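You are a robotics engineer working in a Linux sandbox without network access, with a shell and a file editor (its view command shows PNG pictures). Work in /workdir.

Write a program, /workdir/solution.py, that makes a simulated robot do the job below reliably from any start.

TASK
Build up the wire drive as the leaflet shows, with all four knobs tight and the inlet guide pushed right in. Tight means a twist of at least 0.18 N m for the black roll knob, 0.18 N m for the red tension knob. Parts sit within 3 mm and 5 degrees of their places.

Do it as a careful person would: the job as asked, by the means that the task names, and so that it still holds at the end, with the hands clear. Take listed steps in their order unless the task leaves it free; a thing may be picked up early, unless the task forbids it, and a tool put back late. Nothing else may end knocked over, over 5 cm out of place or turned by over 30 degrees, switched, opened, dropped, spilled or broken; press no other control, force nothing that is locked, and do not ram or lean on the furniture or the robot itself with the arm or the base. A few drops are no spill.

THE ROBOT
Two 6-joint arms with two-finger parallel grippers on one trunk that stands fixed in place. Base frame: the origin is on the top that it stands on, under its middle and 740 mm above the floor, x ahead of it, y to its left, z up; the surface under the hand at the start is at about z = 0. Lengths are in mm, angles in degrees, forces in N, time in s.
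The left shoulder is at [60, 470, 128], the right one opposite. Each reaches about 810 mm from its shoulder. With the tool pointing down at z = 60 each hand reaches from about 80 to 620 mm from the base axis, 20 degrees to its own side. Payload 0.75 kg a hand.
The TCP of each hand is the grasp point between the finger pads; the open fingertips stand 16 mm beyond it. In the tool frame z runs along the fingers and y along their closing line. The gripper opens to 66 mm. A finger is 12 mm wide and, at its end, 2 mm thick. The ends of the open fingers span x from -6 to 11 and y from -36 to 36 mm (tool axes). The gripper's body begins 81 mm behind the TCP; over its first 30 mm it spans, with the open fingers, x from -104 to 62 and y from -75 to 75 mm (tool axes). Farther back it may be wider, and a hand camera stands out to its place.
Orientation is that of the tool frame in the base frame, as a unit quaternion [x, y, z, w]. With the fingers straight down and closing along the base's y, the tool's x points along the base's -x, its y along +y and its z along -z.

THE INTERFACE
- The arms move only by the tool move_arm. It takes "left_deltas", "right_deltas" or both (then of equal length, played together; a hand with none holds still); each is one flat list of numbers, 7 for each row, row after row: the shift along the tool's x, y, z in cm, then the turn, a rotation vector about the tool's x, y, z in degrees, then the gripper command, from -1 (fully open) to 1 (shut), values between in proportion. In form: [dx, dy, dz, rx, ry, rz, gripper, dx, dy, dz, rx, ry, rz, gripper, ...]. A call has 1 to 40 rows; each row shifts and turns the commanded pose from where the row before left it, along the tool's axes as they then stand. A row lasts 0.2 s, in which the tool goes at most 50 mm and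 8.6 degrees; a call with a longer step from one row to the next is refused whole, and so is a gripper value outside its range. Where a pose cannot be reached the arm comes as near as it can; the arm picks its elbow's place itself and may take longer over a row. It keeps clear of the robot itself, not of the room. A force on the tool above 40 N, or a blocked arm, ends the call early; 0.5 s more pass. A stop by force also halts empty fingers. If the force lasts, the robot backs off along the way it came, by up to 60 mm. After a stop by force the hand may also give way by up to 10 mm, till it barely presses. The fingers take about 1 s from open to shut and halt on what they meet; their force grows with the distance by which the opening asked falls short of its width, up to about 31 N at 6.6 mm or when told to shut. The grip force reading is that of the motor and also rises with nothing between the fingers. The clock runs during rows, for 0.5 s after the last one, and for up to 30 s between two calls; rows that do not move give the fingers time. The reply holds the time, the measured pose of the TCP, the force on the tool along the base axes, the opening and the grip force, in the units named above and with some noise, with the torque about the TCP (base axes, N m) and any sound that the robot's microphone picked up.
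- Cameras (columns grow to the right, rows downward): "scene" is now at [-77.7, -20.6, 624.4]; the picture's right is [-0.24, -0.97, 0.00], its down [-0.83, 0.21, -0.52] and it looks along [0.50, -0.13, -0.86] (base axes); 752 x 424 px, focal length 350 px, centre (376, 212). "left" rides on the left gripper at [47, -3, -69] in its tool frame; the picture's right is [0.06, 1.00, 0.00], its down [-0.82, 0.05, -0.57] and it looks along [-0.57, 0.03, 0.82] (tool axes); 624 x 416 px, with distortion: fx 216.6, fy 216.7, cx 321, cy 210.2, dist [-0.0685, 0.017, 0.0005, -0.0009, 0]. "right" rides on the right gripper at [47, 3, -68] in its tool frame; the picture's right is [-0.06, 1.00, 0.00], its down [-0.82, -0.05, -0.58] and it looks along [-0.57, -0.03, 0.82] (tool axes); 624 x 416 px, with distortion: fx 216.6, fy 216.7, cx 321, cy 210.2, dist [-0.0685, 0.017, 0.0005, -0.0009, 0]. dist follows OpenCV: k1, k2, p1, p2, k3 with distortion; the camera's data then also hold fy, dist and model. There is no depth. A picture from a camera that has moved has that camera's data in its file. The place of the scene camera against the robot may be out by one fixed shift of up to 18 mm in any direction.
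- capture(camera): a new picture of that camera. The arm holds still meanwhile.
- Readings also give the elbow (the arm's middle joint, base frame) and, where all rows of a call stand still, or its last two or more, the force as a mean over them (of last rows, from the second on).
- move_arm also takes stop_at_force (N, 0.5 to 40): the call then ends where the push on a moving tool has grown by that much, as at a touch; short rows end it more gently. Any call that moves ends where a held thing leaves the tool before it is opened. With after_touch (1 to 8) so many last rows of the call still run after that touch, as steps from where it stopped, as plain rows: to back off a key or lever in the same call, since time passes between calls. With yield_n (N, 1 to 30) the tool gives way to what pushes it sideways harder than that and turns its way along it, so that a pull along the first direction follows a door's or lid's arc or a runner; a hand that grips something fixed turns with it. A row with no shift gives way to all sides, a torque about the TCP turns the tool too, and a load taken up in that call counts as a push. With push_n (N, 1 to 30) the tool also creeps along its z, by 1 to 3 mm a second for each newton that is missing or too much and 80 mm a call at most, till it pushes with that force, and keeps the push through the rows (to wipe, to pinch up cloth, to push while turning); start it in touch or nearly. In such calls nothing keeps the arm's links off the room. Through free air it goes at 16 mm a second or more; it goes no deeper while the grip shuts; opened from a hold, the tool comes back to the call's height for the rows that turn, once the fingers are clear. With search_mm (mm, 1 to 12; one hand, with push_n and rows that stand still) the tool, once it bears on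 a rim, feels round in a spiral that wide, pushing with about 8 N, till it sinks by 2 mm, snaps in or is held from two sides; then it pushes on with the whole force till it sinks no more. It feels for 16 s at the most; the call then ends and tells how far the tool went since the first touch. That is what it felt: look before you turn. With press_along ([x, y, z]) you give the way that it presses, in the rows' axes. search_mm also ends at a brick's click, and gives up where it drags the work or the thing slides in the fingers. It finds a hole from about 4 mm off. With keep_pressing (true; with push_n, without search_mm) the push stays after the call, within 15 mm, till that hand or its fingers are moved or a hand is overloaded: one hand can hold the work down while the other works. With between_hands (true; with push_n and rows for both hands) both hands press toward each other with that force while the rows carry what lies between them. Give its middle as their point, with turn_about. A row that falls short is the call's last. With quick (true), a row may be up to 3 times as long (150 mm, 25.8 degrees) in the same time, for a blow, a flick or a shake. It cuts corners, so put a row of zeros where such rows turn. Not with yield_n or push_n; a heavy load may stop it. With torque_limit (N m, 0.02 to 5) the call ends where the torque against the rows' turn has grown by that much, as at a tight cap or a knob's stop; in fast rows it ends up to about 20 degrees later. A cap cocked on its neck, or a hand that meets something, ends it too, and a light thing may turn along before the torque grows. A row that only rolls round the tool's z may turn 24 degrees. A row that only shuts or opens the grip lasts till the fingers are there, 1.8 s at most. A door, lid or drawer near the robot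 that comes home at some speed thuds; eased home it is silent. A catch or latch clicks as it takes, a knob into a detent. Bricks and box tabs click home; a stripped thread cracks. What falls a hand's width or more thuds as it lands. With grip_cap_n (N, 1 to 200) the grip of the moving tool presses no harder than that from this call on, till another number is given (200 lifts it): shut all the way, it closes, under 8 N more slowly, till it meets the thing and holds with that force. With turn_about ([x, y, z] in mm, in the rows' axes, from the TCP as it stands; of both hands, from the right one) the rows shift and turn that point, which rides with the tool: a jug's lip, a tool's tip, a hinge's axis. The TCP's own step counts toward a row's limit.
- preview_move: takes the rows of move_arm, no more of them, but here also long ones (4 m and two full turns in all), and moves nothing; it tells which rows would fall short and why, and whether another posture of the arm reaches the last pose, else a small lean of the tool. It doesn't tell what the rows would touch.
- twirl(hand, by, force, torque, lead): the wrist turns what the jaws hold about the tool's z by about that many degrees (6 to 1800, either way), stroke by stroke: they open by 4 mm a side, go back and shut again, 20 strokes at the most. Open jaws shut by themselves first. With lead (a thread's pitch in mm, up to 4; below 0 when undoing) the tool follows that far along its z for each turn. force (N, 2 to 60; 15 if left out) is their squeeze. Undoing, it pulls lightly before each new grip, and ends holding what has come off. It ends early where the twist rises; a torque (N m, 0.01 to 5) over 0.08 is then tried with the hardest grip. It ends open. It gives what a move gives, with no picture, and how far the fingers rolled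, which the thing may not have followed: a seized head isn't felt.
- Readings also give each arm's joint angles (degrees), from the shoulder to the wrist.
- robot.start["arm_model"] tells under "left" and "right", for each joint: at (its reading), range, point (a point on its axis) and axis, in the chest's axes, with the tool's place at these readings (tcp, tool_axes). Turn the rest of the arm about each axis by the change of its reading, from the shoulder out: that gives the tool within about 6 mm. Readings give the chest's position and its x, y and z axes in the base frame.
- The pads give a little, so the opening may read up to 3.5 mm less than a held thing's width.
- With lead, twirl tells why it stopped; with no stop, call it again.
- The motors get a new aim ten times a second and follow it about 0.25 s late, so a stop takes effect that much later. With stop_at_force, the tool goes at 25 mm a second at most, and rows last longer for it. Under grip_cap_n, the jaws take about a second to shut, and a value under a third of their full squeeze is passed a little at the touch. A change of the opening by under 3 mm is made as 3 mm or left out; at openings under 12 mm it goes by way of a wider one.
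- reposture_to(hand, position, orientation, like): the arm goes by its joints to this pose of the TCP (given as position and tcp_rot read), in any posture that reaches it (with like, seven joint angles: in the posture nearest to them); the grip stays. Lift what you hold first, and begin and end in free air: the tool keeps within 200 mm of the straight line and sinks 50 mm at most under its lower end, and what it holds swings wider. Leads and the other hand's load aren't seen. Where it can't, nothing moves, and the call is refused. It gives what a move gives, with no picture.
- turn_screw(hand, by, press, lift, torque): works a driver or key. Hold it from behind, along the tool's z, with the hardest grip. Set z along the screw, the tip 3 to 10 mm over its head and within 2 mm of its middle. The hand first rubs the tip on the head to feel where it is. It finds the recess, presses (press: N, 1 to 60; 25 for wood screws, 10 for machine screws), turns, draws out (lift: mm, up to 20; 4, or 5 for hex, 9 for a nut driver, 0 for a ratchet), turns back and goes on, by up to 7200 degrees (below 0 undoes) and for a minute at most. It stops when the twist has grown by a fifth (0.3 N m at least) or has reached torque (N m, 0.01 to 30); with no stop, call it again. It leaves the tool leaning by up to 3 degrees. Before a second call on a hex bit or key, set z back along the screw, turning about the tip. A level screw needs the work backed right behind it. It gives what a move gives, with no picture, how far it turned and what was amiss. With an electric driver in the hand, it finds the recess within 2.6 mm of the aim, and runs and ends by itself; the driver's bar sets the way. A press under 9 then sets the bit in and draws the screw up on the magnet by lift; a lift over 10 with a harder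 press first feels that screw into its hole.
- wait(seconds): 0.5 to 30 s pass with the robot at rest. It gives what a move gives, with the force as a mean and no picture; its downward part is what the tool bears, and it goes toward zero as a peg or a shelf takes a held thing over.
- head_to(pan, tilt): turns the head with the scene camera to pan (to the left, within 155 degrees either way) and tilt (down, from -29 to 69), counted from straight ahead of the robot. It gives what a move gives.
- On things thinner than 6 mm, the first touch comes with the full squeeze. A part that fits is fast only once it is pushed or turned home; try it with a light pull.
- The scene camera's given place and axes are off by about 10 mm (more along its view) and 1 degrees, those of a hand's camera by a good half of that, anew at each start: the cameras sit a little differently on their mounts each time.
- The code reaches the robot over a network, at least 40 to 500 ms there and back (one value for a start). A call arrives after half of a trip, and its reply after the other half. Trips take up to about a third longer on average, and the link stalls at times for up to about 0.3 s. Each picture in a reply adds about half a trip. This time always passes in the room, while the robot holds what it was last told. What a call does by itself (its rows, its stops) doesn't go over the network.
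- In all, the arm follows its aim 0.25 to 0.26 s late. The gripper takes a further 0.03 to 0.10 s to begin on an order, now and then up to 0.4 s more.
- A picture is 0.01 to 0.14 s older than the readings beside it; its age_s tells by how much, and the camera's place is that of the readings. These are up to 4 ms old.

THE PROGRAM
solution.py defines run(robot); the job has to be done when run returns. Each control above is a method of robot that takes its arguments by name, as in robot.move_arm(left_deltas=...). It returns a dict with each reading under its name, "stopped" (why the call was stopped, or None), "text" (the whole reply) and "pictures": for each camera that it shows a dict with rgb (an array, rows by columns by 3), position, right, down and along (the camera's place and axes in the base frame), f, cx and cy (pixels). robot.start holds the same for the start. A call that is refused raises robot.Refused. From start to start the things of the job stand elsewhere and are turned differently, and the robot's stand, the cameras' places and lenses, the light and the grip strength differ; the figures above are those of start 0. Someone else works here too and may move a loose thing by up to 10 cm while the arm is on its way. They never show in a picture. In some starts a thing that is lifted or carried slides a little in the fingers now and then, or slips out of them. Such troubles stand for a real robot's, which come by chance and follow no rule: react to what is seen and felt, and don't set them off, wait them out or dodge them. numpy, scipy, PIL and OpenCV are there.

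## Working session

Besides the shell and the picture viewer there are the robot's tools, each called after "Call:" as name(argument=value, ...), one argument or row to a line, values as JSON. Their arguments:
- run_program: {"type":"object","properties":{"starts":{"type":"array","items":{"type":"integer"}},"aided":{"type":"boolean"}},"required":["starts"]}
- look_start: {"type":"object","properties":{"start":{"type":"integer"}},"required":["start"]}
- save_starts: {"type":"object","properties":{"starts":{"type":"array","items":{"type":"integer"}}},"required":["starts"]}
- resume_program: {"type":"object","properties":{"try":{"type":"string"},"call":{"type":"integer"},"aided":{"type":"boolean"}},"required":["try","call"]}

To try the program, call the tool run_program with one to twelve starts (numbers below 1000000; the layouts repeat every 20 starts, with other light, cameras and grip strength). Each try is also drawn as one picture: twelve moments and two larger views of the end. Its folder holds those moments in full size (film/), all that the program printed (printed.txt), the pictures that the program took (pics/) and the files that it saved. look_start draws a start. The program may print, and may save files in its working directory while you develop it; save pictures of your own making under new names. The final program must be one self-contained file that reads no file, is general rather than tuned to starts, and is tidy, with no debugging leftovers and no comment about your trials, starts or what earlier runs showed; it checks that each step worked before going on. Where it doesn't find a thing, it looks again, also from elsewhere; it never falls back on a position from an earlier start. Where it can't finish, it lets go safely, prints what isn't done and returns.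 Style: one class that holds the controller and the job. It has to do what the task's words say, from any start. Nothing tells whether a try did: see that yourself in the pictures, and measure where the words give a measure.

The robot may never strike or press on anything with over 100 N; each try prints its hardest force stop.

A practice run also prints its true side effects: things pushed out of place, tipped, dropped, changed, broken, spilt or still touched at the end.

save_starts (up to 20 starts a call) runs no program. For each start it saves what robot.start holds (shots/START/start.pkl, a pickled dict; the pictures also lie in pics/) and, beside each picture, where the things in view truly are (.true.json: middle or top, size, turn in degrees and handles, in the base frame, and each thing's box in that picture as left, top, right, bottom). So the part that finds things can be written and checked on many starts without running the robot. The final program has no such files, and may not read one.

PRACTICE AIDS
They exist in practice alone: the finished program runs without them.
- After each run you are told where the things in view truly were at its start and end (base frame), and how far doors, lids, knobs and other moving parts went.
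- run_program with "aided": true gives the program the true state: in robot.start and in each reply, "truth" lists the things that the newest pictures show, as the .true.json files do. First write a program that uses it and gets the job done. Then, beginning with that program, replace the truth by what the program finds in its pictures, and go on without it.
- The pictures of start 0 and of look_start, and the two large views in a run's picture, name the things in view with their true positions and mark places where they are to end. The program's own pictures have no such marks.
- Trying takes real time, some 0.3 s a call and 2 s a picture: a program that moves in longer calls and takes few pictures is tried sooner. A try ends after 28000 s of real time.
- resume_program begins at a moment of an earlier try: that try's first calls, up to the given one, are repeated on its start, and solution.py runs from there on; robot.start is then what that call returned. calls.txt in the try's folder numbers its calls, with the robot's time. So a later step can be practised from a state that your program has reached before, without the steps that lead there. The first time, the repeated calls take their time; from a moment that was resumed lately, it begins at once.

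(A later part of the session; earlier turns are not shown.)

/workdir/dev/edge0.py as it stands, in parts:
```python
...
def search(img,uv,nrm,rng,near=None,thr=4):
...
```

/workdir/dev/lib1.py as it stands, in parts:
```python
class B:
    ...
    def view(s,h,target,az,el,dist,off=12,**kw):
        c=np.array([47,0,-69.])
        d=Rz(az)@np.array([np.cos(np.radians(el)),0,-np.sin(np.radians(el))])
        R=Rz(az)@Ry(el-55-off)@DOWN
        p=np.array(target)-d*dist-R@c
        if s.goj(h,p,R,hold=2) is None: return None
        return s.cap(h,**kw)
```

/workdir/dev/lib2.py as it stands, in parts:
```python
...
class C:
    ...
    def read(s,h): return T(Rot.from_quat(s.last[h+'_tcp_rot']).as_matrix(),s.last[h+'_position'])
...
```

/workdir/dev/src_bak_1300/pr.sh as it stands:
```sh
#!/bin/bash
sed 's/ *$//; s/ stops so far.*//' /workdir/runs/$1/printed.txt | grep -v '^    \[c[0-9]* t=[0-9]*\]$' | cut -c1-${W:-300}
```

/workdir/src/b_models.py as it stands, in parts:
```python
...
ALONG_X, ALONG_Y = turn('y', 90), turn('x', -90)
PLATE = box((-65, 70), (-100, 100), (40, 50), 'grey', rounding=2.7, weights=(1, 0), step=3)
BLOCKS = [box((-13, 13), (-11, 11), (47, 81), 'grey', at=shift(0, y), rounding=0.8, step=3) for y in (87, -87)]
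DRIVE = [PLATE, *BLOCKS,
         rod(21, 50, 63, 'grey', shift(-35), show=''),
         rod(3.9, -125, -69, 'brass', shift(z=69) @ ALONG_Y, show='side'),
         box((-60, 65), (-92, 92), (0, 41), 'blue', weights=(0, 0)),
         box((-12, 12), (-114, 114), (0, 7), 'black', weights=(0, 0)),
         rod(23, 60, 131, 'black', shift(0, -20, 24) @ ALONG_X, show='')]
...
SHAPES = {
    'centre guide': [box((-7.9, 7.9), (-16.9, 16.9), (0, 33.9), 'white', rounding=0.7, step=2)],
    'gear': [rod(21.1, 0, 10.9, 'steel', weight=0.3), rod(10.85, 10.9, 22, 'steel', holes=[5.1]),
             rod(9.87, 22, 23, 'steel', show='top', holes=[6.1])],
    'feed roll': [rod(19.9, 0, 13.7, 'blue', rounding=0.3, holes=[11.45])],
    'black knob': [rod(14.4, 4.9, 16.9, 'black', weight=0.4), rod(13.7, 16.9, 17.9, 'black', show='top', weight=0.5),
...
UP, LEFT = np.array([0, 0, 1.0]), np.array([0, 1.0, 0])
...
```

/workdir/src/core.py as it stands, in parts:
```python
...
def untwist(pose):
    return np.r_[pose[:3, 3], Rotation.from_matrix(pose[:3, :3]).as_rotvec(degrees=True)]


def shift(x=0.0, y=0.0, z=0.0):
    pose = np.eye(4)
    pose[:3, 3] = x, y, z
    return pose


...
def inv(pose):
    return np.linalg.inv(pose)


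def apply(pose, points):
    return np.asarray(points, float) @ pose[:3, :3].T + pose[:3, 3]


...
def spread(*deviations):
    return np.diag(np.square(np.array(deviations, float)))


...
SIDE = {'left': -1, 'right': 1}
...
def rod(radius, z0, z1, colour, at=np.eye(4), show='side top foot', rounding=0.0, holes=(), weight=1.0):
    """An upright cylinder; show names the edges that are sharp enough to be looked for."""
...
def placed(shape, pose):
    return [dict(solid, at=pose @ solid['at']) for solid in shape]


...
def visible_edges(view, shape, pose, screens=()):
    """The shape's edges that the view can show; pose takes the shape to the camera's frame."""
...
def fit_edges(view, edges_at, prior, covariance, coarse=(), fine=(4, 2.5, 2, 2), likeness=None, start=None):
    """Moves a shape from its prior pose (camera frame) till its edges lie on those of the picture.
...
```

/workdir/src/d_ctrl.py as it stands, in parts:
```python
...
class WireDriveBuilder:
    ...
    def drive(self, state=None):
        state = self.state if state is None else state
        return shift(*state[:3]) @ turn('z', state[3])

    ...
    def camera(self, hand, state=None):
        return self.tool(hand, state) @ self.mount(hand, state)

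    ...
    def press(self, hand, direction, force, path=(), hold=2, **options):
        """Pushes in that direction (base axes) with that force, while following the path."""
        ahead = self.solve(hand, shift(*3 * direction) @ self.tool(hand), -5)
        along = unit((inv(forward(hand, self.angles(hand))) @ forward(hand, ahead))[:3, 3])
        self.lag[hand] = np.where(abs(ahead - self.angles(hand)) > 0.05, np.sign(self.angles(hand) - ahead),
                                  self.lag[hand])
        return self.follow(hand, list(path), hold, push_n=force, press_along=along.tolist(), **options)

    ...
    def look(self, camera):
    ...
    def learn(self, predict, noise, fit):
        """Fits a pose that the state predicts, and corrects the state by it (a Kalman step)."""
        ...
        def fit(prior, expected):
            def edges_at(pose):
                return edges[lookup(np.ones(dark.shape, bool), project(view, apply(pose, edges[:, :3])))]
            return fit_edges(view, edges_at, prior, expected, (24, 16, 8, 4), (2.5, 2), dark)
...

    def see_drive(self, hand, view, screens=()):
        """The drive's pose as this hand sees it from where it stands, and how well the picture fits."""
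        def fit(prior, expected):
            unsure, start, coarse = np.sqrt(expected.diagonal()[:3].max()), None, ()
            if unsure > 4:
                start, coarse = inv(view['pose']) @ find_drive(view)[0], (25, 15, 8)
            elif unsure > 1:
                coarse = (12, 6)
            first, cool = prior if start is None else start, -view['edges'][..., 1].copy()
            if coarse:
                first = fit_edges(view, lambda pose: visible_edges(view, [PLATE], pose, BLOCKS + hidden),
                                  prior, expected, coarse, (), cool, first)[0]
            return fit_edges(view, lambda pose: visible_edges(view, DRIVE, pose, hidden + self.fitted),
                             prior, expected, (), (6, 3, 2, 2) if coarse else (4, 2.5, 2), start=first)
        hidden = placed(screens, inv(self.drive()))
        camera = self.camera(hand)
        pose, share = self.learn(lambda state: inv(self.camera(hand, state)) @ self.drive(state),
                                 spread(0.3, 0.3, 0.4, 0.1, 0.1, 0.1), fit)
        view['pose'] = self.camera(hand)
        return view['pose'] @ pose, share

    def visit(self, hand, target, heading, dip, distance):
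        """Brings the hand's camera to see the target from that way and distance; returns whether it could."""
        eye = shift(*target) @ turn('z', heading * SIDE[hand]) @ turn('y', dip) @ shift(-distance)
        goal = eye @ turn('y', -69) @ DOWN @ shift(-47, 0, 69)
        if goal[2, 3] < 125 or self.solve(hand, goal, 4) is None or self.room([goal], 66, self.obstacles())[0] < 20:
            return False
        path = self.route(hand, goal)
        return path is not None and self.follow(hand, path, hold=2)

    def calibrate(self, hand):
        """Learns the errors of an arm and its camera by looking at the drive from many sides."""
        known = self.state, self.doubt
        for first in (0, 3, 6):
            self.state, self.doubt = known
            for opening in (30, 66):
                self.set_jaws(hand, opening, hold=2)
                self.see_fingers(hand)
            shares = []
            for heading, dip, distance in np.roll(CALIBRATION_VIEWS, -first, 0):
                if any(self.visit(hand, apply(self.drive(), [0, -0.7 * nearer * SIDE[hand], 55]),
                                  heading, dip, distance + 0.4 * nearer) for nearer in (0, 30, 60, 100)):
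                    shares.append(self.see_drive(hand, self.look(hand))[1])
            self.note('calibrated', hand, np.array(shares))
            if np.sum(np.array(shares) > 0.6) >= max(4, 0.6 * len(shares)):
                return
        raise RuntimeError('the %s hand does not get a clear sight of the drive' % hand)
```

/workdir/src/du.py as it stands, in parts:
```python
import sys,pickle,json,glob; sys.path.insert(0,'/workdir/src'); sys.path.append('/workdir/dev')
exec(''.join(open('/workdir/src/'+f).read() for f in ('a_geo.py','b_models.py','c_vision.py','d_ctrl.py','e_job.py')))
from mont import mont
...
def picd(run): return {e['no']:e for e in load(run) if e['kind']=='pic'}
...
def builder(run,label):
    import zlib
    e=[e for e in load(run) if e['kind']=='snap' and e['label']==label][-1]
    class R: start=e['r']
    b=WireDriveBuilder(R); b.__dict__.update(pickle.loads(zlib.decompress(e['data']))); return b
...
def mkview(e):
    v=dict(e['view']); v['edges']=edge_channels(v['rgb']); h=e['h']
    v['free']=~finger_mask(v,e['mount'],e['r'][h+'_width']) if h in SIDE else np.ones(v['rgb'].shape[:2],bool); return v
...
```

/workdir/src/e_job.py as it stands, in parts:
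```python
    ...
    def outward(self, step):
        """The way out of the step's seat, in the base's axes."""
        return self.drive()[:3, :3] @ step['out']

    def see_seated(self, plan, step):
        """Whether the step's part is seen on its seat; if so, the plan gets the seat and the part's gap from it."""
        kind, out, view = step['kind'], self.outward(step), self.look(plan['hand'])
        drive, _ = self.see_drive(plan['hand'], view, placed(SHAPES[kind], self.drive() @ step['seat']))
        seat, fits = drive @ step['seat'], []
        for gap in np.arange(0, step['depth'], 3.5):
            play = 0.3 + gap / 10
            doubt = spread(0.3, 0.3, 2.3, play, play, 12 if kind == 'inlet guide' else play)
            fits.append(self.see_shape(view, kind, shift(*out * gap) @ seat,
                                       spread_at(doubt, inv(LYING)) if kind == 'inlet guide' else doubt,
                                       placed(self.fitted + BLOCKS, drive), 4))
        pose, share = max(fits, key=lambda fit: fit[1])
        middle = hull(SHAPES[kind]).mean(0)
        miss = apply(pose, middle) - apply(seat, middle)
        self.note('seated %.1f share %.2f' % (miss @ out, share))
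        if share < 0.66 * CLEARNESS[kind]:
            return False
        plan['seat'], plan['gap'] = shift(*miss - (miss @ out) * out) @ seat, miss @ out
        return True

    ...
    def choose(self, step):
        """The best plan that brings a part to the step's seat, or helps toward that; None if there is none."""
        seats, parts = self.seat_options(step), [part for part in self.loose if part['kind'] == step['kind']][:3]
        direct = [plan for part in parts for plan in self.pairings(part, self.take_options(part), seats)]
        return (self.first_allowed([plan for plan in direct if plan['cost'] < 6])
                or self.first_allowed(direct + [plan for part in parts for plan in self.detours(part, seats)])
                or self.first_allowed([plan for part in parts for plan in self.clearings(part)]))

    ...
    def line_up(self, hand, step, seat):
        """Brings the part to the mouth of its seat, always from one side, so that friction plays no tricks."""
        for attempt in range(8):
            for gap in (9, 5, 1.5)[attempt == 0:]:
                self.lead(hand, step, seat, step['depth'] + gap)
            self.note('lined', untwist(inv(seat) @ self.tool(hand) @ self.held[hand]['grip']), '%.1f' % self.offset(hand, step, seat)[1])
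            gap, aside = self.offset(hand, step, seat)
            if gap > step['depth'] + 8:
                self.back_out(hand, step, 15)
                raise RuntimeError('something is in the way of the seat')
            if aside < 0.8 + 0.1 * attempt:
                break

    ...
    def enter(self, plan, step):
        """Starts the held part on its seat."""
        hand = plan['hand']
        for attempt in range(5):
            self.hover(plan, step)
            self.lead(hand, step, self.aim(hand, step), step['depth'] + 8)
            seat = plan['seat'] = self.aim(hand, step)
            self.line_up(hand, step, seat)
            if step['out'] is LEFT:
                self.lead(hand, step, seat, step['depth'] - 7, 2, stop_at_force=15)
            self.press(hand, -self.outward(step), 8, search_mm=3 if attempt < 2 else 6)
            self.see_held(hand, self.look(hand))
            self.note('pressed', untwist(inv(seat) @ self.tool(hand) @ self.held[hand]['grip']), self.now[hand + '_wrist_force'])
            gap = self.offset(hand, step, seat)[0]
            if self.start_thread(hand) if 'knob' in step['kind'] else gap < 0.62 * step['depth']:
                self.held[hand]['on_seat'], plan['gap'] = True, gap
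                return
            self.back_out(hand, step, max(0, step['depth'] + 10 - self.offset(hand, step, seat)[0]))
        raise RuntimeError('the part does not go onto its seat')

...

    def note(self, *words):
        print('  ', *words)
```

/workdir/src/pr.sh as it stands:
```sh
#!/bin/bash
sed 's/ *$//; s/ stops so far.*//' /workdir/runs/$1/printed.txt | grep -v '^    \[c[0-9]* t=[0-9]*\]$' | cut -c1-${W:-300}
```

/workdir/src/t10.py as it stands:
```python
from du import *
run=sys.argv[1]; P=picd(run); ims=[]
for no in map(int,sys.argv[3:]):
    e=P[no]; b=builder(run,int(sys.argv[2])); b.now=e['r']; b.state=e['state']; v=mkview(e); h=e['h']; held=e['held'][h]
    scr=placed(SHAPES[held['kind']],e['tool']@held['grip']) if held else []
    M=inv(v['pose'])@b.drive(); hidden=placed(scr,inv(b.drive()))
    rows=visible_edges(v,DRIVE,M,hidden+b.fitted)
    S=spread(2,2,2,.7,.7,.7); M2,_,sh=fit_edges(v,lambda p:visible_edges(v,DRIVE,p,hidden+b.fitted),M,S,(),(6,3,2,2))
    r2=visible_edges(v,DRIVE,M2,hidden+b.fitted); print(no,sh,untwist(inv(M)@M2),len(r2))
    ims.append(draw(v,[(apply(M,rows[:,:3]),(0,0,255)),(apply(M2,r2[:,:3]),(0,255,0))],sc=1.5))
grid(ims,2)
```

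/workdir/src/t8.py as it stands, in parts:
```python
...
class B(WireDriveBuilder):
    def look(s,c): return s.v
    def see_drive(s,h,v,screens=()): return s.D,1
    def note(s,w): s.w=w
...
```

View /workdir/v/a.png

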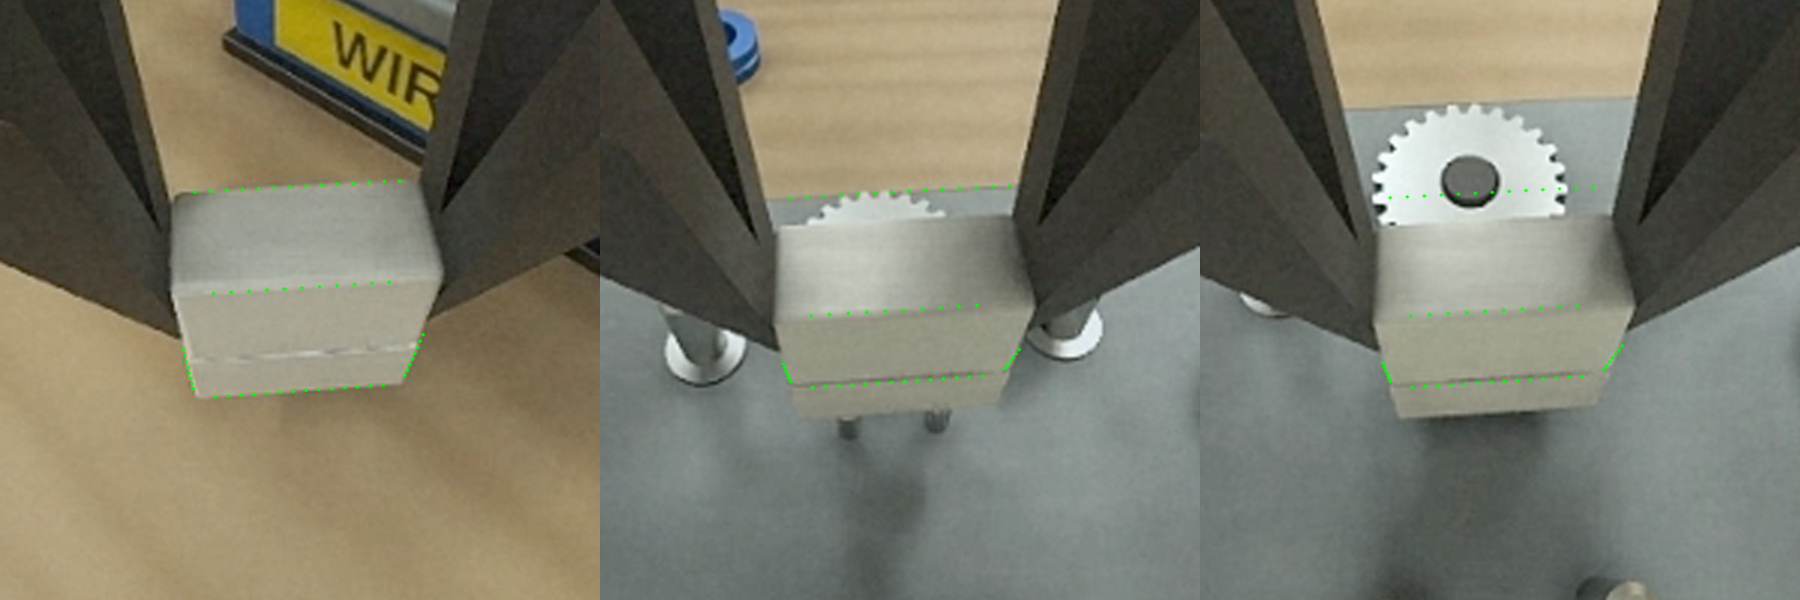

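```bash
cd /workdir/src; python - <<'E'
import sys,re,glob; sys.argv=['x']
from du import *
out=[]
for run in sorted(r.split('/')[-1] for r in glob.glob('/workdir/runs/01[79]_*')):
    T=open(f'/workdir/runs/{run}/printed.txt').read().splitlines(); P=picd(run); o=''
    for i,l in enumerate(T):
        if 'pressed' in l and 'knob' in T[i-1]:
            m=re.search(r'the (left|right): \[([^\]]*)\]',T[i-2]); d=np.array(m[2].split(','),float) if m else np.zeros(3)*np.nan
            s=np.array(re.search(r'\[([^\]]*)\]',T[i-1])[1].split(),float); e=P[int(re.search(r'#(\d+)',l)[1])]; g=float(re.search(r'\[([^\]]*)\]',l)[1].split()[2])
            pl=re.search(r'pulled ([-0-9.]+)',' '.join(T[i:i+4]))
            o+=' | %s%s q%d %.1f,%.1f s%.1f,%.1f g%.1f p%s'%('b' if 'black' in T[i-1] else 'r','S' if 'SANK' in T[i-2] else '',e['r'][e['h']+'_joint angles'][3],np.hypot(*d[:2]),d[2],s[0],s[2],g,pl[1] if pl else '?'); F=e['r'][e['h']+'_grasp_force']
    if o: print(run[9:],'F%.0f'%F,o)
E
grep -a -h "\[c[0-9]* " ../runs/019_start105/printed.txt | sed 's/[-0-9.]\+/N/g' | sort | uniq -c | sort -rn | head -8 | cut -c1-200
```

```text
11 F33  | b q35 0.4,-1.6 s-0.3,-1.7 g8.0 p0.1 | b q73 0.4,-1.2 s0.5,-1.7 g8.5 p0.2 | r q62 0.0,-0.9 s-0.2,-0.7 g7.0 p0.2 | r q62 0.1,-1.2 s-0.4,-1.0 g7.3 p0.3
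12 F29  | b q36 0.4,-1.6 s-0.3,-1.7 g8.4 p0.1 | b q70 0.1,-1.2 s-0.0,-1.1 g7.8 p0.3 | r q59 0.6,-1.0 s-0.6,-0.8 g7.7 p-0.0 | r q63 0.0,-1.2 s-0.2,-1.0 g7.0 p0.2
16 F33  | b q69 0.1,-1.0 s-0.5,-0.8 g8.0 p0.2 | b q69 0.6,-1.3 s-0.6,-1.7 g8.9 p0.1 | r q62 0.5,-0.8 s-0.5,-0.7 g7.0 p0.2 | r q60 0.5,-1.4 s-0.9,-1.3 g7.4 p0.1
19 F33  | b q80 0.1,-1.5 s-0.2,-1.1 g8.3 p0.1 | b q100 0.1,-0.9 s-0.0,-0.9 g8.4 p0.2 | r q64 0.4,-1.7 s-0.3,-1.2 g8.0 p0.1 | r q95 0.2,-0.9 s-0.2,-1.0 g7.2 p0.2
22 F33  | b q77 0.3,-1.6 s0.1,-1.8 g8.5 p0.5 | b q94 0.8,-1.6 s-0.8,-1.6 g8.2 p1.5 | rS q53 0.9,-1.3 s-1.1,-1.8 g8.2 p0.2 | r q87 0.1,-0.8 s-0.0,-1.2 g7.6 p0.2
26 F25  | b q76 0.1,-1.2 s-0.3,-0.7 g8.5 p0.1 | b q97 0.2,-1.5 s-0.2,-1.1 g8.7 p0.8 | r q60 0.4,-1.3 s-0.2,-1.4 g8.3 p0.1 | r q95 0.4,-0.8 s0.5,-0.9 g7.6 p0.1
4 F33  | b q77 0.1,-1.3 s-0.3,-1.3 g8.0 p0.1 | b q94 0.1,-0.5 s-0.0,-0.4 g8.3 p0.1 | r q51 0.1,-1.1 s-0.4,-0.5 g7.6 p0.1 | r q86 0.2,-0.5 s-0.1,-0.8 g7.4 p0.2
5 F33  | b q40 0.4,-1.1 s-1.0,-1.4 g8.4 p0.1
7 F33  | b q81 0.6,-1.3 s-0.3,-1.0 g8.1 p0.2 | b q94 0.9,-1.0 s-0.9,-0.7 g7.7 p0.2 | r q57 0.1,-1.2 s0.3,-1.5 g8.1 p0.2 | r q89 0.3,-0.8 s-0.0,-0.8 g7.3 p0.3
8 F28  | b q72 2.5,-3.5 s-2.0,-4.6 g9.0 p0.4 | bS q66 1.4,-2.0 s-1.1,-2.1 g8.3 p-0.0 | r q64 3.1,-4.2 s-3.1,-4.2 g7.5 p0.3 | rS q57 1.5,-3.1 s-1.4,-3.5 g7.6 p0.1
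9 F26  | b q81 0.0,-0.5 s0.1,-0.6 g8.6 p-0.0 | b q56 0.9,-2.4 s-2.1,-1.6 g7.4 p0.1 | r q73 0.3,-1.1 s0.1,-1.2 g8.0 p0.1 | rS q43 1.6,-1.8 s-0.8,-2.6 g8.9 p0.1
100 F33  | bS q82 1.3,-2.3 s-1.2,-2.1 g8.4 p0.2 | b q101 0.1,-0.8 s-0.1,-0.6 g8.4 p0.2 | r q65 1.5,-2.2 s-0.8,-2.9 g8.9 p0.1 | r q96 1.6,-4.0 s-1.3,-1.9 g7.1 p0.2
101 F33  | bS q32 1.5,-1.6 s-1.4,-1.8 g8.1 p0.1 | b q70 1.2,-1.7 s-1.1,-1.8 g8.1 p0.3 | r q60 4.4,-3.8 s-4.3,-4.2 g7.3 p0.1 | rS q63 0.9,-1.2 s-1.0,-1.0 g8.0 p0.2
103 F27  | bS q67 1.5,-2.9 s-1.4,-2.7 g8.2 p0.0 | b q89 0.1,-1.2 s0.1,-1.4 g8.7 p0.5 | r q38 3.8,-4.7 s-3.7,-4.5 g8.3 p0.1 | r q83 2.3,-3.7 s-1.9,-4.0 g7.6 p0.1
105 F29  | bS q35 3.6,-8.0 s-4.2,-6.2 g7.7 p10.8 | b q69 4.9,-4.4 s-4.4,-4.6 g8.1 p4.0 | r q62 3.7,-4.0 s-3.6,-4.1 g7.8 p0.2 | rS q63 2.5,-3.4 s-1.3,-4.8 g8.6 p0.2
110 F26  | b q92 0.2,-1.6 s-0.6,-1.1 g7.8 p0.1 | bS q63 0.5,-2.1 s-0.2,-2.5 g8.8 p0.1 | r q88 0.7,-0.9 s-0.1,-0.4 g6.8 p0.8 | r q57 3.3,-4.0 s-2.8,-4.3 g7.4 p0.2
113 F33  | b q65 0.3,-2.6 s-1.2,-0.7 g8.1 p0.0 | b q88 0.3,-0.7 s0.1,-0.7 g8.2 p0.1 | r q42 1.1,-1.4 s-0.7,-1.6 g8.6 p0.0 | r q83 0.7,-1.4 s-0.8,-1.3 g7.4 p0.1
114 F33  | b q39 0.4,-0.9 s-0.5,-1.6 g8.5 p0.1 | b q67 0.4,-1.4 s-0.5,-1.3 g8.0 p0.1 | r q61 0.8,-1.4 s-0.8,-1.3 g6.1 p0.1 | r q62 0.3,-1.5 s0.1,-1.6 g7.3 p0.2
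115 F34  | b q68 0.0,-1.2 s-0.2,-0.9 g8.3 p0.1 | b q70 0.1,-1.7 s0.1,-1.9 g8.2 p0.2 | r q64 0.9,-1.4 s-0.4,-2.0 g8.3 p0.6 | r q61 0.1,-1.5 s-0.4,-1.4 g7.3 p0.1
119 F33  | b q81 0.1,-1.4 s0.1,-1.4 g8.5 p0.1 | b q100 0.1,-0.9 s0.2,-0.9 g8.5 p0.1 | r q63 0.4,-1.5 s-0.3,-1.1 g8.3 p0.1 | r q95 1.0,-4.2 s-1.0,-1.6 g7.7 p0.2
      6     [cN t=N] the left: [N, N, N]
      3     [cN t=N] the right: [N, N, N]
      3     [cN t=N] row N (right hand): the torque grew by the amount asked
      2     [cN t=N] row N (right hand): the held thing left the tool
      2     [cN t=N] row N (right hand): SANK the right: [N, N, N]
      1     [cN t=N] row N (left hand): the torque grew by the amount asked
      1     [cN t=N] row N (left hand): SANK the left: [N, N, N]
```

```bash
cd /workdir/src; cat >> du.py <<'E'
E
cat > ed.py <<'E'
def sub(f,a,b,n=1):
    s=open(f).read(); assert s.count(a)==n,(f,a,s.count(a)); open(f,'w').write(s.replace(a,b))
def between(f,a,b,new):
    s=open(f).read(); i=s.index(a); j=s.index(b,i); open(f,'w').write(s[:i]+new+s[j:])
E
python - <<'E'
from ed import *
sub('b_models.py','''         rod(21, 50, 63, 'grey', shift(-35), show=''),
''','''         rod(5, 97, 98, 'grey', shift(z=69) @ ALONG_Y, show='', holes=[4.3]),
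         rod(21, 50, 63, 'grey', shift(-35), show=''),
''')
sub('d_ctrl.py','''    def see_drive(self, hand, view, screens=()):
        """The drive's pose as this hand sees it from where it stands, and how well the picture fits."""
''','''    def learn_from_drive(self, hand, view, hidden=()):
        """Corrects the state by the drive's edges; returns its pose in the camera's frame, and how well they fit."""
''')
between('d_ctrl.py',"                first = fit_edges(view, lambda pose: visible_edges(view, [PLATE]","    def visit(",'''                first = fit_edges(view, lambda pose: visible_edges(view, [PLATE], pose, [*BLOCKS, *hidden]),
                                  prior, expected, coarse, (), cool, first)[0]
            return fit_edges(view, lambda pose: visible_edges(view, DRIVE, pose, hidden),
                             prior, expected, (), (6, 3, 2, 2) if coarse else (4, 2.5, 2), start=first)
        return self.learn(lambda state: inv(self.camera(hand, state)) @ self.drive(state),
                          spread(0.3, 0.3, 0.4, 0.1, 0.1, 0.1), fit)

    def see_drive(self, hand, view, screens):
        """The drive's pose as this hand sees it from where it stands."""
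        hidden = placed(screens, inv(self.drive())) + self.fitted
        pose, share = self.learn_from_drive(hand, view, hidden)
        if share < 0.8:  # An arm's errors change with its posture, so the drive may lie some mm aside.
            fits = [fit_edges(view, lambda at: visible_edges(view, DRIVE, at, hidden), pose,
                              spread(2, 2, 2, 0.3, 0.3, 0.3), start=pose @ shift(*aside))
                    for aside in 3.5 * np.r_[np.eye(3), -np.eye(3)]]
            better, _, more = max(fits, key=lambda fit: fit[2])
            self.note('drive', hand, 'share %.2f wide %.2f' % (share, more), untwist(inv(pose) @ better))
            pose = better if more > max(0.6, share + 0.1) else pose
        view['pose'] = self.camera(hand)
        return view['pose'] @ pose

''')
sub('d_ctrl.py',"shares.append(self.see_drive(hand, self.look(hand))[1])","shares.append(self.learn_from_drive(hand, self.look(hand))[1])")
sub('d_ctrl.py','''                if any(self.visit(hand, apply(self.drive(), [0, -0.7 * nearer * SIDE[hand], 55]),
                                  heading, dip, distance + 0.4 * nearer) for nearer in (0, 30, 60, 100)):''','''                if len(shares) < 9 and any(self.visit(hand, apply(self.drive(), [0, -0.7 * nearer * SIDE[hand], 55]),
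                                                      heading, dip, distance + 0.4 * nearer)
                                           for nearer in (0, 30, 60, 100, 140)):''')
sub('d_ctrl.py',"max(4, 0.6 * len(shares))","max(3, 0.6 * len(shares))")
f='e_job.py'
sub(f,"drive, _ = self.see_drive(","drive = self.see_drive(",2)
sub(f,"if plan['cost'] < 6])","if plan['cost'] < 5])")
sub(f,'''            if gap > step['depth'] + 8:
''','''            if gap > step['depth'] + 8 and self.outward(step) @ self.now[hand + '_wrist_force'] > 10:
''')
sub(f,'''            self.press(hand, -self.outward(step), 8, search_mm=3 if attempt < 2 else 6)
''','''            if 'knob' in step['kind'] and attempt == 0:
                self.press(hand, -UP, 4, hold=6)
            else:
                self.press(hand, -self.outward(step), 8, search_mm=3 if attempt < 2 else 6)
''')
between('dev.py',"    def see_drive(","    def note(",'''    def see_drive(s, hand, view, screens):
        pose = super().see_drive(hand, view, screens); s.log[s.lastpic].update(drive=pose, cam=view['pose']); return pose
''')
E
sed -i 's/return s.D,1/return s.D/' t8.py; ./mk.sh e6.py; cat res.py rx.py; python - <<'E'
import sys; sys.argv=['x']
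from du import *
for run,nos in (('019_start103',(111,112,123,134)),('019_start101',(116,117)),('019_start113',(122,123,125)),('019_start119',(40,41,114,115)),('019_start105',(165,)),('017_start7',(149,150))):
    P=picd(run)
    for no in nos:
        e=P[no]; b=builder(run,11 if no>100 else 3); b.now=e['r']; b.state=e['state']; v=mkview(e); h=e['h']; held=e['held'][h]
        print(run,no,end=''); b.see_drive(h,v,placed(SHAPES[held['kind']],e['tool']@held['grip']) if held else [])
E
```

```text
import sys,pickle,base64,os
run,label=sys.argv[1],int(sys.argv[2]); body=sys.argv[3] if len(sys.argv)>3 else 'b.carry_on(); b.withdraw()'
e=[e for e in pickle.load(open(f'/workdir/runs/{run}/log.pkl','rb')) if e['kind']=='snap' and e['label']==label][-1]
open('/workdir/src/er.py','w').write("def experiment(b):\n    b.restore(%r, %d)\n    %s\n"%(base64.b64encode(e['data']).decode(),e['call'],body))
os.system('/workdir/src/mk.sh er.py'); print('resume',run,'call',e['call'])
import sys,pickle,base64,os
# rx.py RUN LABEL CALL file : experiment body from file, builder state from the snap
run,label,call=sys.argv[1],int(sys.argv[2]),int(sys.argv[3]); body=open(sys.argv[4]).read()
L=pickle.load(open(f'/workdir/runs/{run}/log.pkl','rb'))
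e=[e for e in L if e['kind']=='snap' and e['label']==label][-1]
open('/workdir/src/er.py','w').write("def experiment(b):\n    b.restore(%r, %d)\n%s\n"%(base64.b64encode(e['data']).decode(),call,''.join('    '+l+'\n' for l in body.split('\n'))))
os.system('/workdir/src/mk.sh er.py')
019_start103 111   drive left share 0.40 wide 0.95 [-3.29  0.76 -0.86  0.15 -0.21  0.24]
019_start103 112   drive left share 0.45 wide 0.95 [-3.16  0.31 -0.53  0.08 -0.25  0.23]
019_start103 123   drive left share 0.31 wide 0.98 [-3.34  0.08 -0.77  0.17 -0.07  0.08]
019_start103 134   drive left share 0.34 wide 1.00 [-3.23  0.23 -0.3   0.08 -0.06  0.17]
019_start101 116   drive left share 0.41 wide 1.00 [-1.66 -1.15 -0.82 -0.12  0.1  -0.05]
019_start101 117   drive left share 0.30 wide 0.97 [-1.66 -1.19 -0.33 -0.19  0.1  -0.1 ]
019_start113 122   drive left share 0.39 wide 0.96 [-1.49  0.32 -0.42 -0.12 -0.08  0.17]
019_start113 123   drive left share 0.41 wide 0.97 [-1.56  0.06 -0.56 -0.13 -0.21  0.15]
019_start113 125   drive left share 0.42 wide 0.92 [-1.57  0.21 -0.75 -0.1  -0.18  0.16]
019_start119 40   drive left share 0.52 wide 0.62 [-0.08 -2.05  0.13  0.42  0.02 -0.1 ]
019_start119 41   drive left share 0.54 wide 0.62 [ 0.21 -1.01  0.39  0.18 -0.06 -0.04]
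019_start119 114   drive left share 0.45 wide 0.81 [-0.11 -0.83  1.53  0.14 -0.   -0.22]
019_start119 115   drive left share 0.42 wide 0.78 [ 0.16 -1.07  1.36  0.17  0.01 -0.19]
019_start105 165   drive left share 0.62 wide 0.85 [ 0.44  0.95  0.56  0.07  0.02 -0.01]
017_start7 149   drive left share 0.42 wide 0.82 [ 2.32 -0.03  1.03 -0.12  0.13  0.17]
017_start7 150   drive left share 0.46 wide 0.88 [ 2.19  0.18  1.07 -0.16  0.22  0.11]
```

```bash
cd /workdir/src; W=150 ./pr.sh 019_start119 | grep -a -A9 "#37 == \|#36 == \|#38 ==" | head -14; python t10.py 019_start119 3 40 41; python res.py 019_start105 5 "b.steps=STEPS[5:]; [ (b.install(s), b.fitted.extend(placed(SHAPES[s['kind']], s['seat'])), b.steps.pop(0)) for s in STEPS[5:7]]"
```

```text
  #37 == STEP feed roll [-20.5  40.   63. ] t=350
  #37 plan left feed roll cost 1.1 fit tilt 12 [370.47  51.9   19.4 ] [273.24 -59.22  81.93]
  #38 loose [('feed roll', array([370.41,  50.73,  -0.57]), 0, 0.77)]
  #38 at grasp [-0.57 -0.25 -0.03  0.24  0.08 -0.12]
  #39 held feed roll share 0.89 [ 0.16  0.01 -0.17  0.18 -1.1  -0.08] w 39.0
  #40 held feed roll share 0.92 [-0.06  0.02  0.57  0.16 -0.24 -0.07] w 39.0
   #40 drive left 0.55 innov [-0.  0.  0.  0.  0. -0.] W [293.7  -99.34  -1.46  -0.06]
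  #41 held feed roll share 0.96 [-0.   -0.06 -0.03 -0.27  0.02  0.11] w 39.0
   #41 drive left 0.56 innov [ 0.  0. -0. -0. -0.  0.] W [293.7  -99.34  -1.46  -0.06]
  #41 lined [ 0.35  0.38 13.18 -0.37  0.1   0.03] 0.5
40 0.5890652557319224 [-0.1  -0.46  0.44  0.23  0.13 -0.07] 304
41 0.5363636363636364 [ 0.28  0.42  0.64 -0.04 -0.06 -0.02] 294
resume 019_start105 call 273
```

View /workdir/v/a.png

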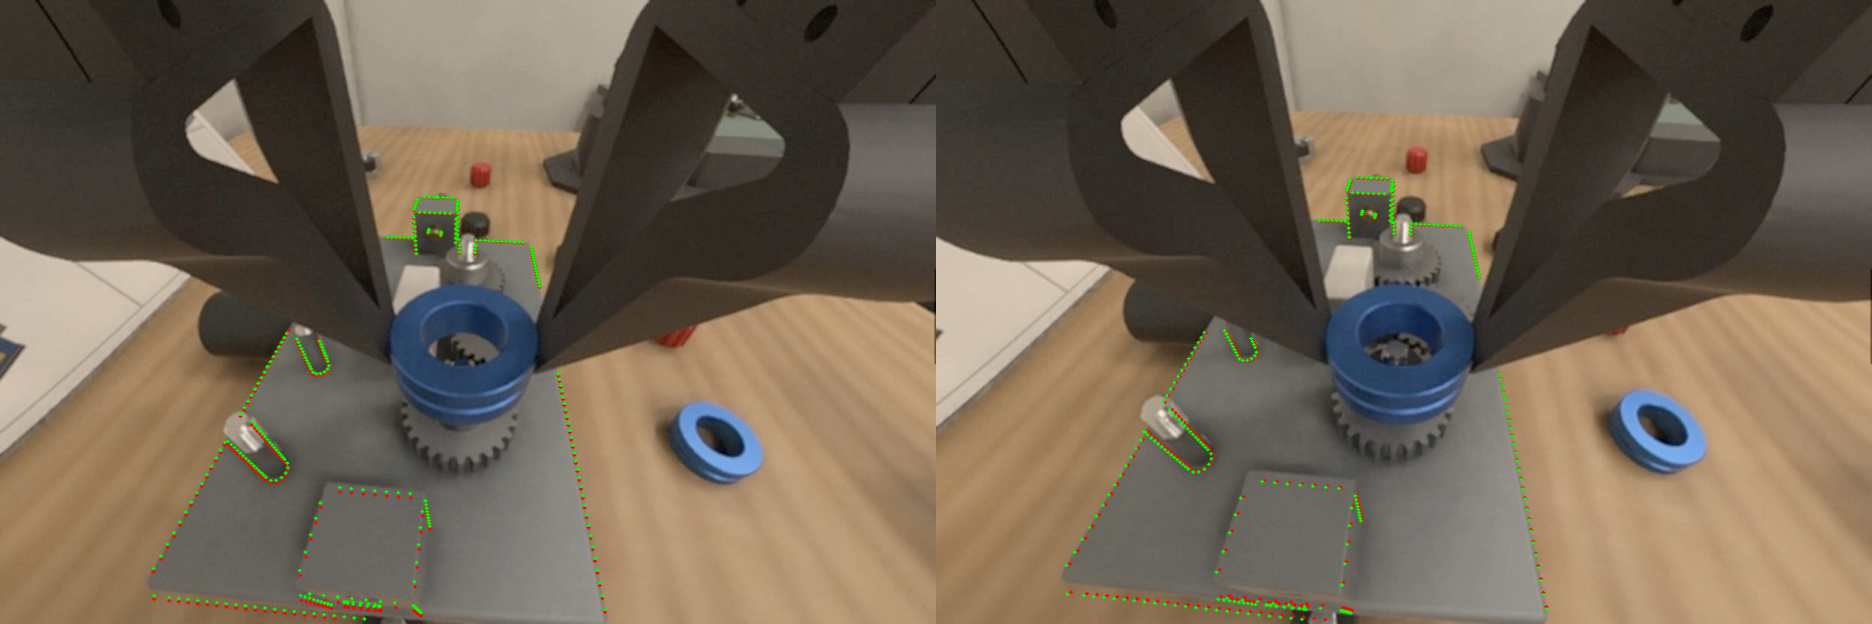

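Call:
resume_program(
  try="019_start105",
  call=273,
)

```text
start 105: the program ran to its end; ended at 1117 s after 241 calls; force stops 2, the hardest at 55 N; side effects: none; picture: runs/020_start105/film.png
truly, at the start (base frame, mm): centre guide middle [167.0, 142.0, 17.0], turned 17.0 degrees; inlet guide middle [333.0, 146.0, 8.0], turned 112.0 degrees; drive gear middle [352.0, 336.0, 12.0], turned -158.0 degrees; blue feed roll middle [484.0, 63.0, 7.0], turned 157.0 degrees; pressure arm middle [200.0, -278.0, 14.0], turned 179.0 degrees; drive gear middle [218.0, -50.0, 12.0], turned 2.0 degrees; blue feed roll middle [152.0, 253.0, 7.0], turned 88.0 degrees; pressure arm middle [496.0, -388.0, 14.0], turned 115.0 degrees; black roll knob middle [380.0, -140.0, 10.0], turned 49.0 degrees; red tension knob middle [255.0, -105.0, 14.0], turned 1.0 degrees; black roll knob middle [349.0, -274.0, 10.0], turned 64.0 degrees; red tension knob middle [282.0, -195.0, 14.0], turned -40.0 degrees; wire drive leaflet middle [644.0, -41.0, 133.0], turned -96.0 degrees
truly, at the end (base frame, mm): centre guide middle [340.0, 0.0, 67.0], turned -90.0 degrees; inlet guide middle [333.0, 146.0, 8.0], turned 112.0 degrees; drive gear middle [320.0, 40.0, 64.0], turned 104.0 degrees; blue feed roll middle [320.0, 40.0, 69.0], turned 79.0 degrees; pressure arm middle [200.0, -278.0, 14.0], turned 179.0 degrees; drive gear middle [320.0, -40.0, 64.0], turned 68.0 degrees; blue feed roll middle [320.0, -40.0, 69.0], turned 165.0 degrees; pressure arm middle [496.0, -388.0, 14.0], turned 115.0 degrees; black roll knob middle [320.0, -40.0, 85.0], turned 141.0 degrees; red tension knob middle [255.0, -105.0, 14.0], turned 1.0 degrees; black roll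 knob middle [319.0, 40.0, 85.0], turned -105.0 degrees; red tension knob middle [282.0, -195.0, 14.0], turned -40.0 degrees; wire drive leaflet middle [644.0, -41.0, 133.0], turned -96.0 degrees
```

```bash
cd /workdir/src; W=190 ./pr.sh 020_start105 | grep -v "twist\|stroke\|at grasp\|seated\|lined" | head -60
```

```text
  #60 plan right black knob cost 4.7 fit tilt 0 [ 338.9  -273.89   23.69] [314.1   40.59  98.66]
  #61 loose [('black knob', array([ 345.4 , -273.53,    0.13]), 0, 0.83)]
  #62 held black knob share 0.66 [-0.24  0.09  0.09 -0.11 -0.03  0.  ] w 28.6
  #63 held black knob share 0.78 [-0.64 -0.02  0.51 -0.01  0.07 -0.  ] w 28.6
  #63 drive right share 0.72 wide 0.74 [ 0.05  0.04  0.    0.05 -0.09  0.07]
  #64 held black knob share 0.76 [-0.16 -0.02  0.23  0.   -0.04  0.  ] w 28.6
  #64 drive right share 0.73 wide 0.75 [-0.01  0.01  0.07  0.05 -0.01  0.04]
  #65 held black knob share 0.75 [ 0.01  0.02  0.01  0.04 -0.03 -0.  ] w 28.6
  #65 pressed [ 0.12  0.03  7.84 -0.13 -0.16  0.02] [-5.2, -11.3, -1.4]
  #65 pulled 0.1 [-3.9, -7.0, -8.5]
  #66 drive right share 0.70 wide 0.71 [-0.02  0.06  0.03  0.1   0.03  0.04]
  #67 drive right share 0.72 wide 0.75 [-0.07 -0.05  0.11  0.06  0.07 -0.  ]
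  #68 drive right share 0.72 wide 0.72 [-0.01  0.05  0.06  0.09  0.01  0.03]
  #69 drive right share 0.73 wide 0.73 [ 0.01  0.03  0.03  0.03 -0.01  0.01]
  #70 drive right share 0.71 wide 0.71 [ 0.    0.02  0.02  0.04 -0.01  0.  ]
  #71 drive right share 0.76 wide 0.77 [ 0.05  0.06 -0.14  0.06 -0.05  0.02]
    [c349 t=790] row 19 (right hand): the torque grew by the amount asked
    [c362 t=816] row 4 (right hand): the held thing left the tool
    [c365 t=822] row 8 (right hand): the force on the tool passed its limit at 55 N (the readings are from after the stop)
    [c367 t=830] row 27 (right hand): the force on the tool passed its limit at 48 N (the readings are from after the stop)
black knob: the fingers met something on their way down
  #72 SETBACK
  #73 drive right share 0.73 wide 0.74 [ 0.04  0.06  0.05  0.05 -0.06  0.  ]
  #74 drive right share 0.77 wide 0.78 [ 0.03  0.1   0.02  0.09 -0.07  0.02]
    [c387 t=868] row 2 (right hand): the torque grew by the amount asked
  #75 drive right share 0.77 wide 0.77 [ 0.06  0.19 -0.04  0.16 -0.08 -0.03]
    [c394 t=879] row 3 (right hand): the torque grew by the amount asked
    [c404 t=899] row 5 (right hand): the held thing left the tool
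    [c420 t=926] row 3 (right hand): the torque grew by the amount asked
  #76 plan right black knob cost 3.0 fit tilt 0 [ 374.6  -141.28   24.5 ] [314.47 -39.55  98.52]
  #77 loose [('black knob', array([ 376.14, -139.92,    0.23]), 0, 0.86)]
  #77 plan right black knob cost 2.7 fit tilt 0 [ 376.14 -139.92   24.73] [314.47 -39.55  98.52]
  #78 loose [('black knob', array([ 375.84, -139.94,    0.2 ]), 0, 0.85)]
  #79 held black knob share 0.85 [ 0.15  0.06  0.07 -0.03  0.01 -0.01] w 28.6
  #80 held black knob share 0.78 [-0.19  0.01  0.47  0.07  0.13 -0.  ] w 28.6
  #81 held black knob share 0.78 [-0.15 -0.01  0.18 -0.01  0.02  0.  ] w 28.6
  #81 drive right share 0.79 wide 0.78 [ 0.1   0.05  0.03  0.06 -0.11  0.02]
  #82 held black knob share 0.75 [-0.13 -0.04  0.12 -0.08  0.    0.01] w 28.6
  #82 pressed [-0.02  0.3   7.93 -0.1   0.05 -0.15] [-1.9, -2.7, 1.8]
  #82 pulled 0.2 [0.4, 1.3, -11.1]
  #83 drive right share 0.80 wide 0.80 [ 0.08  0.05  0.02  0.06 -0.1   0.  ]
  #85 drive right share 0.78 wide 0.79 [ 0.09  0.03  0.03  0.07 -0.1  -0.01]
  #86 drive right share 0.76 wide 0.80 [ 0.13  0.01  0.03  0.14 -0.12 -0.04]
  #88 drive right share 0.76 wide 0.80 [ 0.06 -0.04 -0.    0.08 -0.06 -0.  ]
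    [c506 t=1101] row 19 (right hand): the torque grew by the amount asked
END
```

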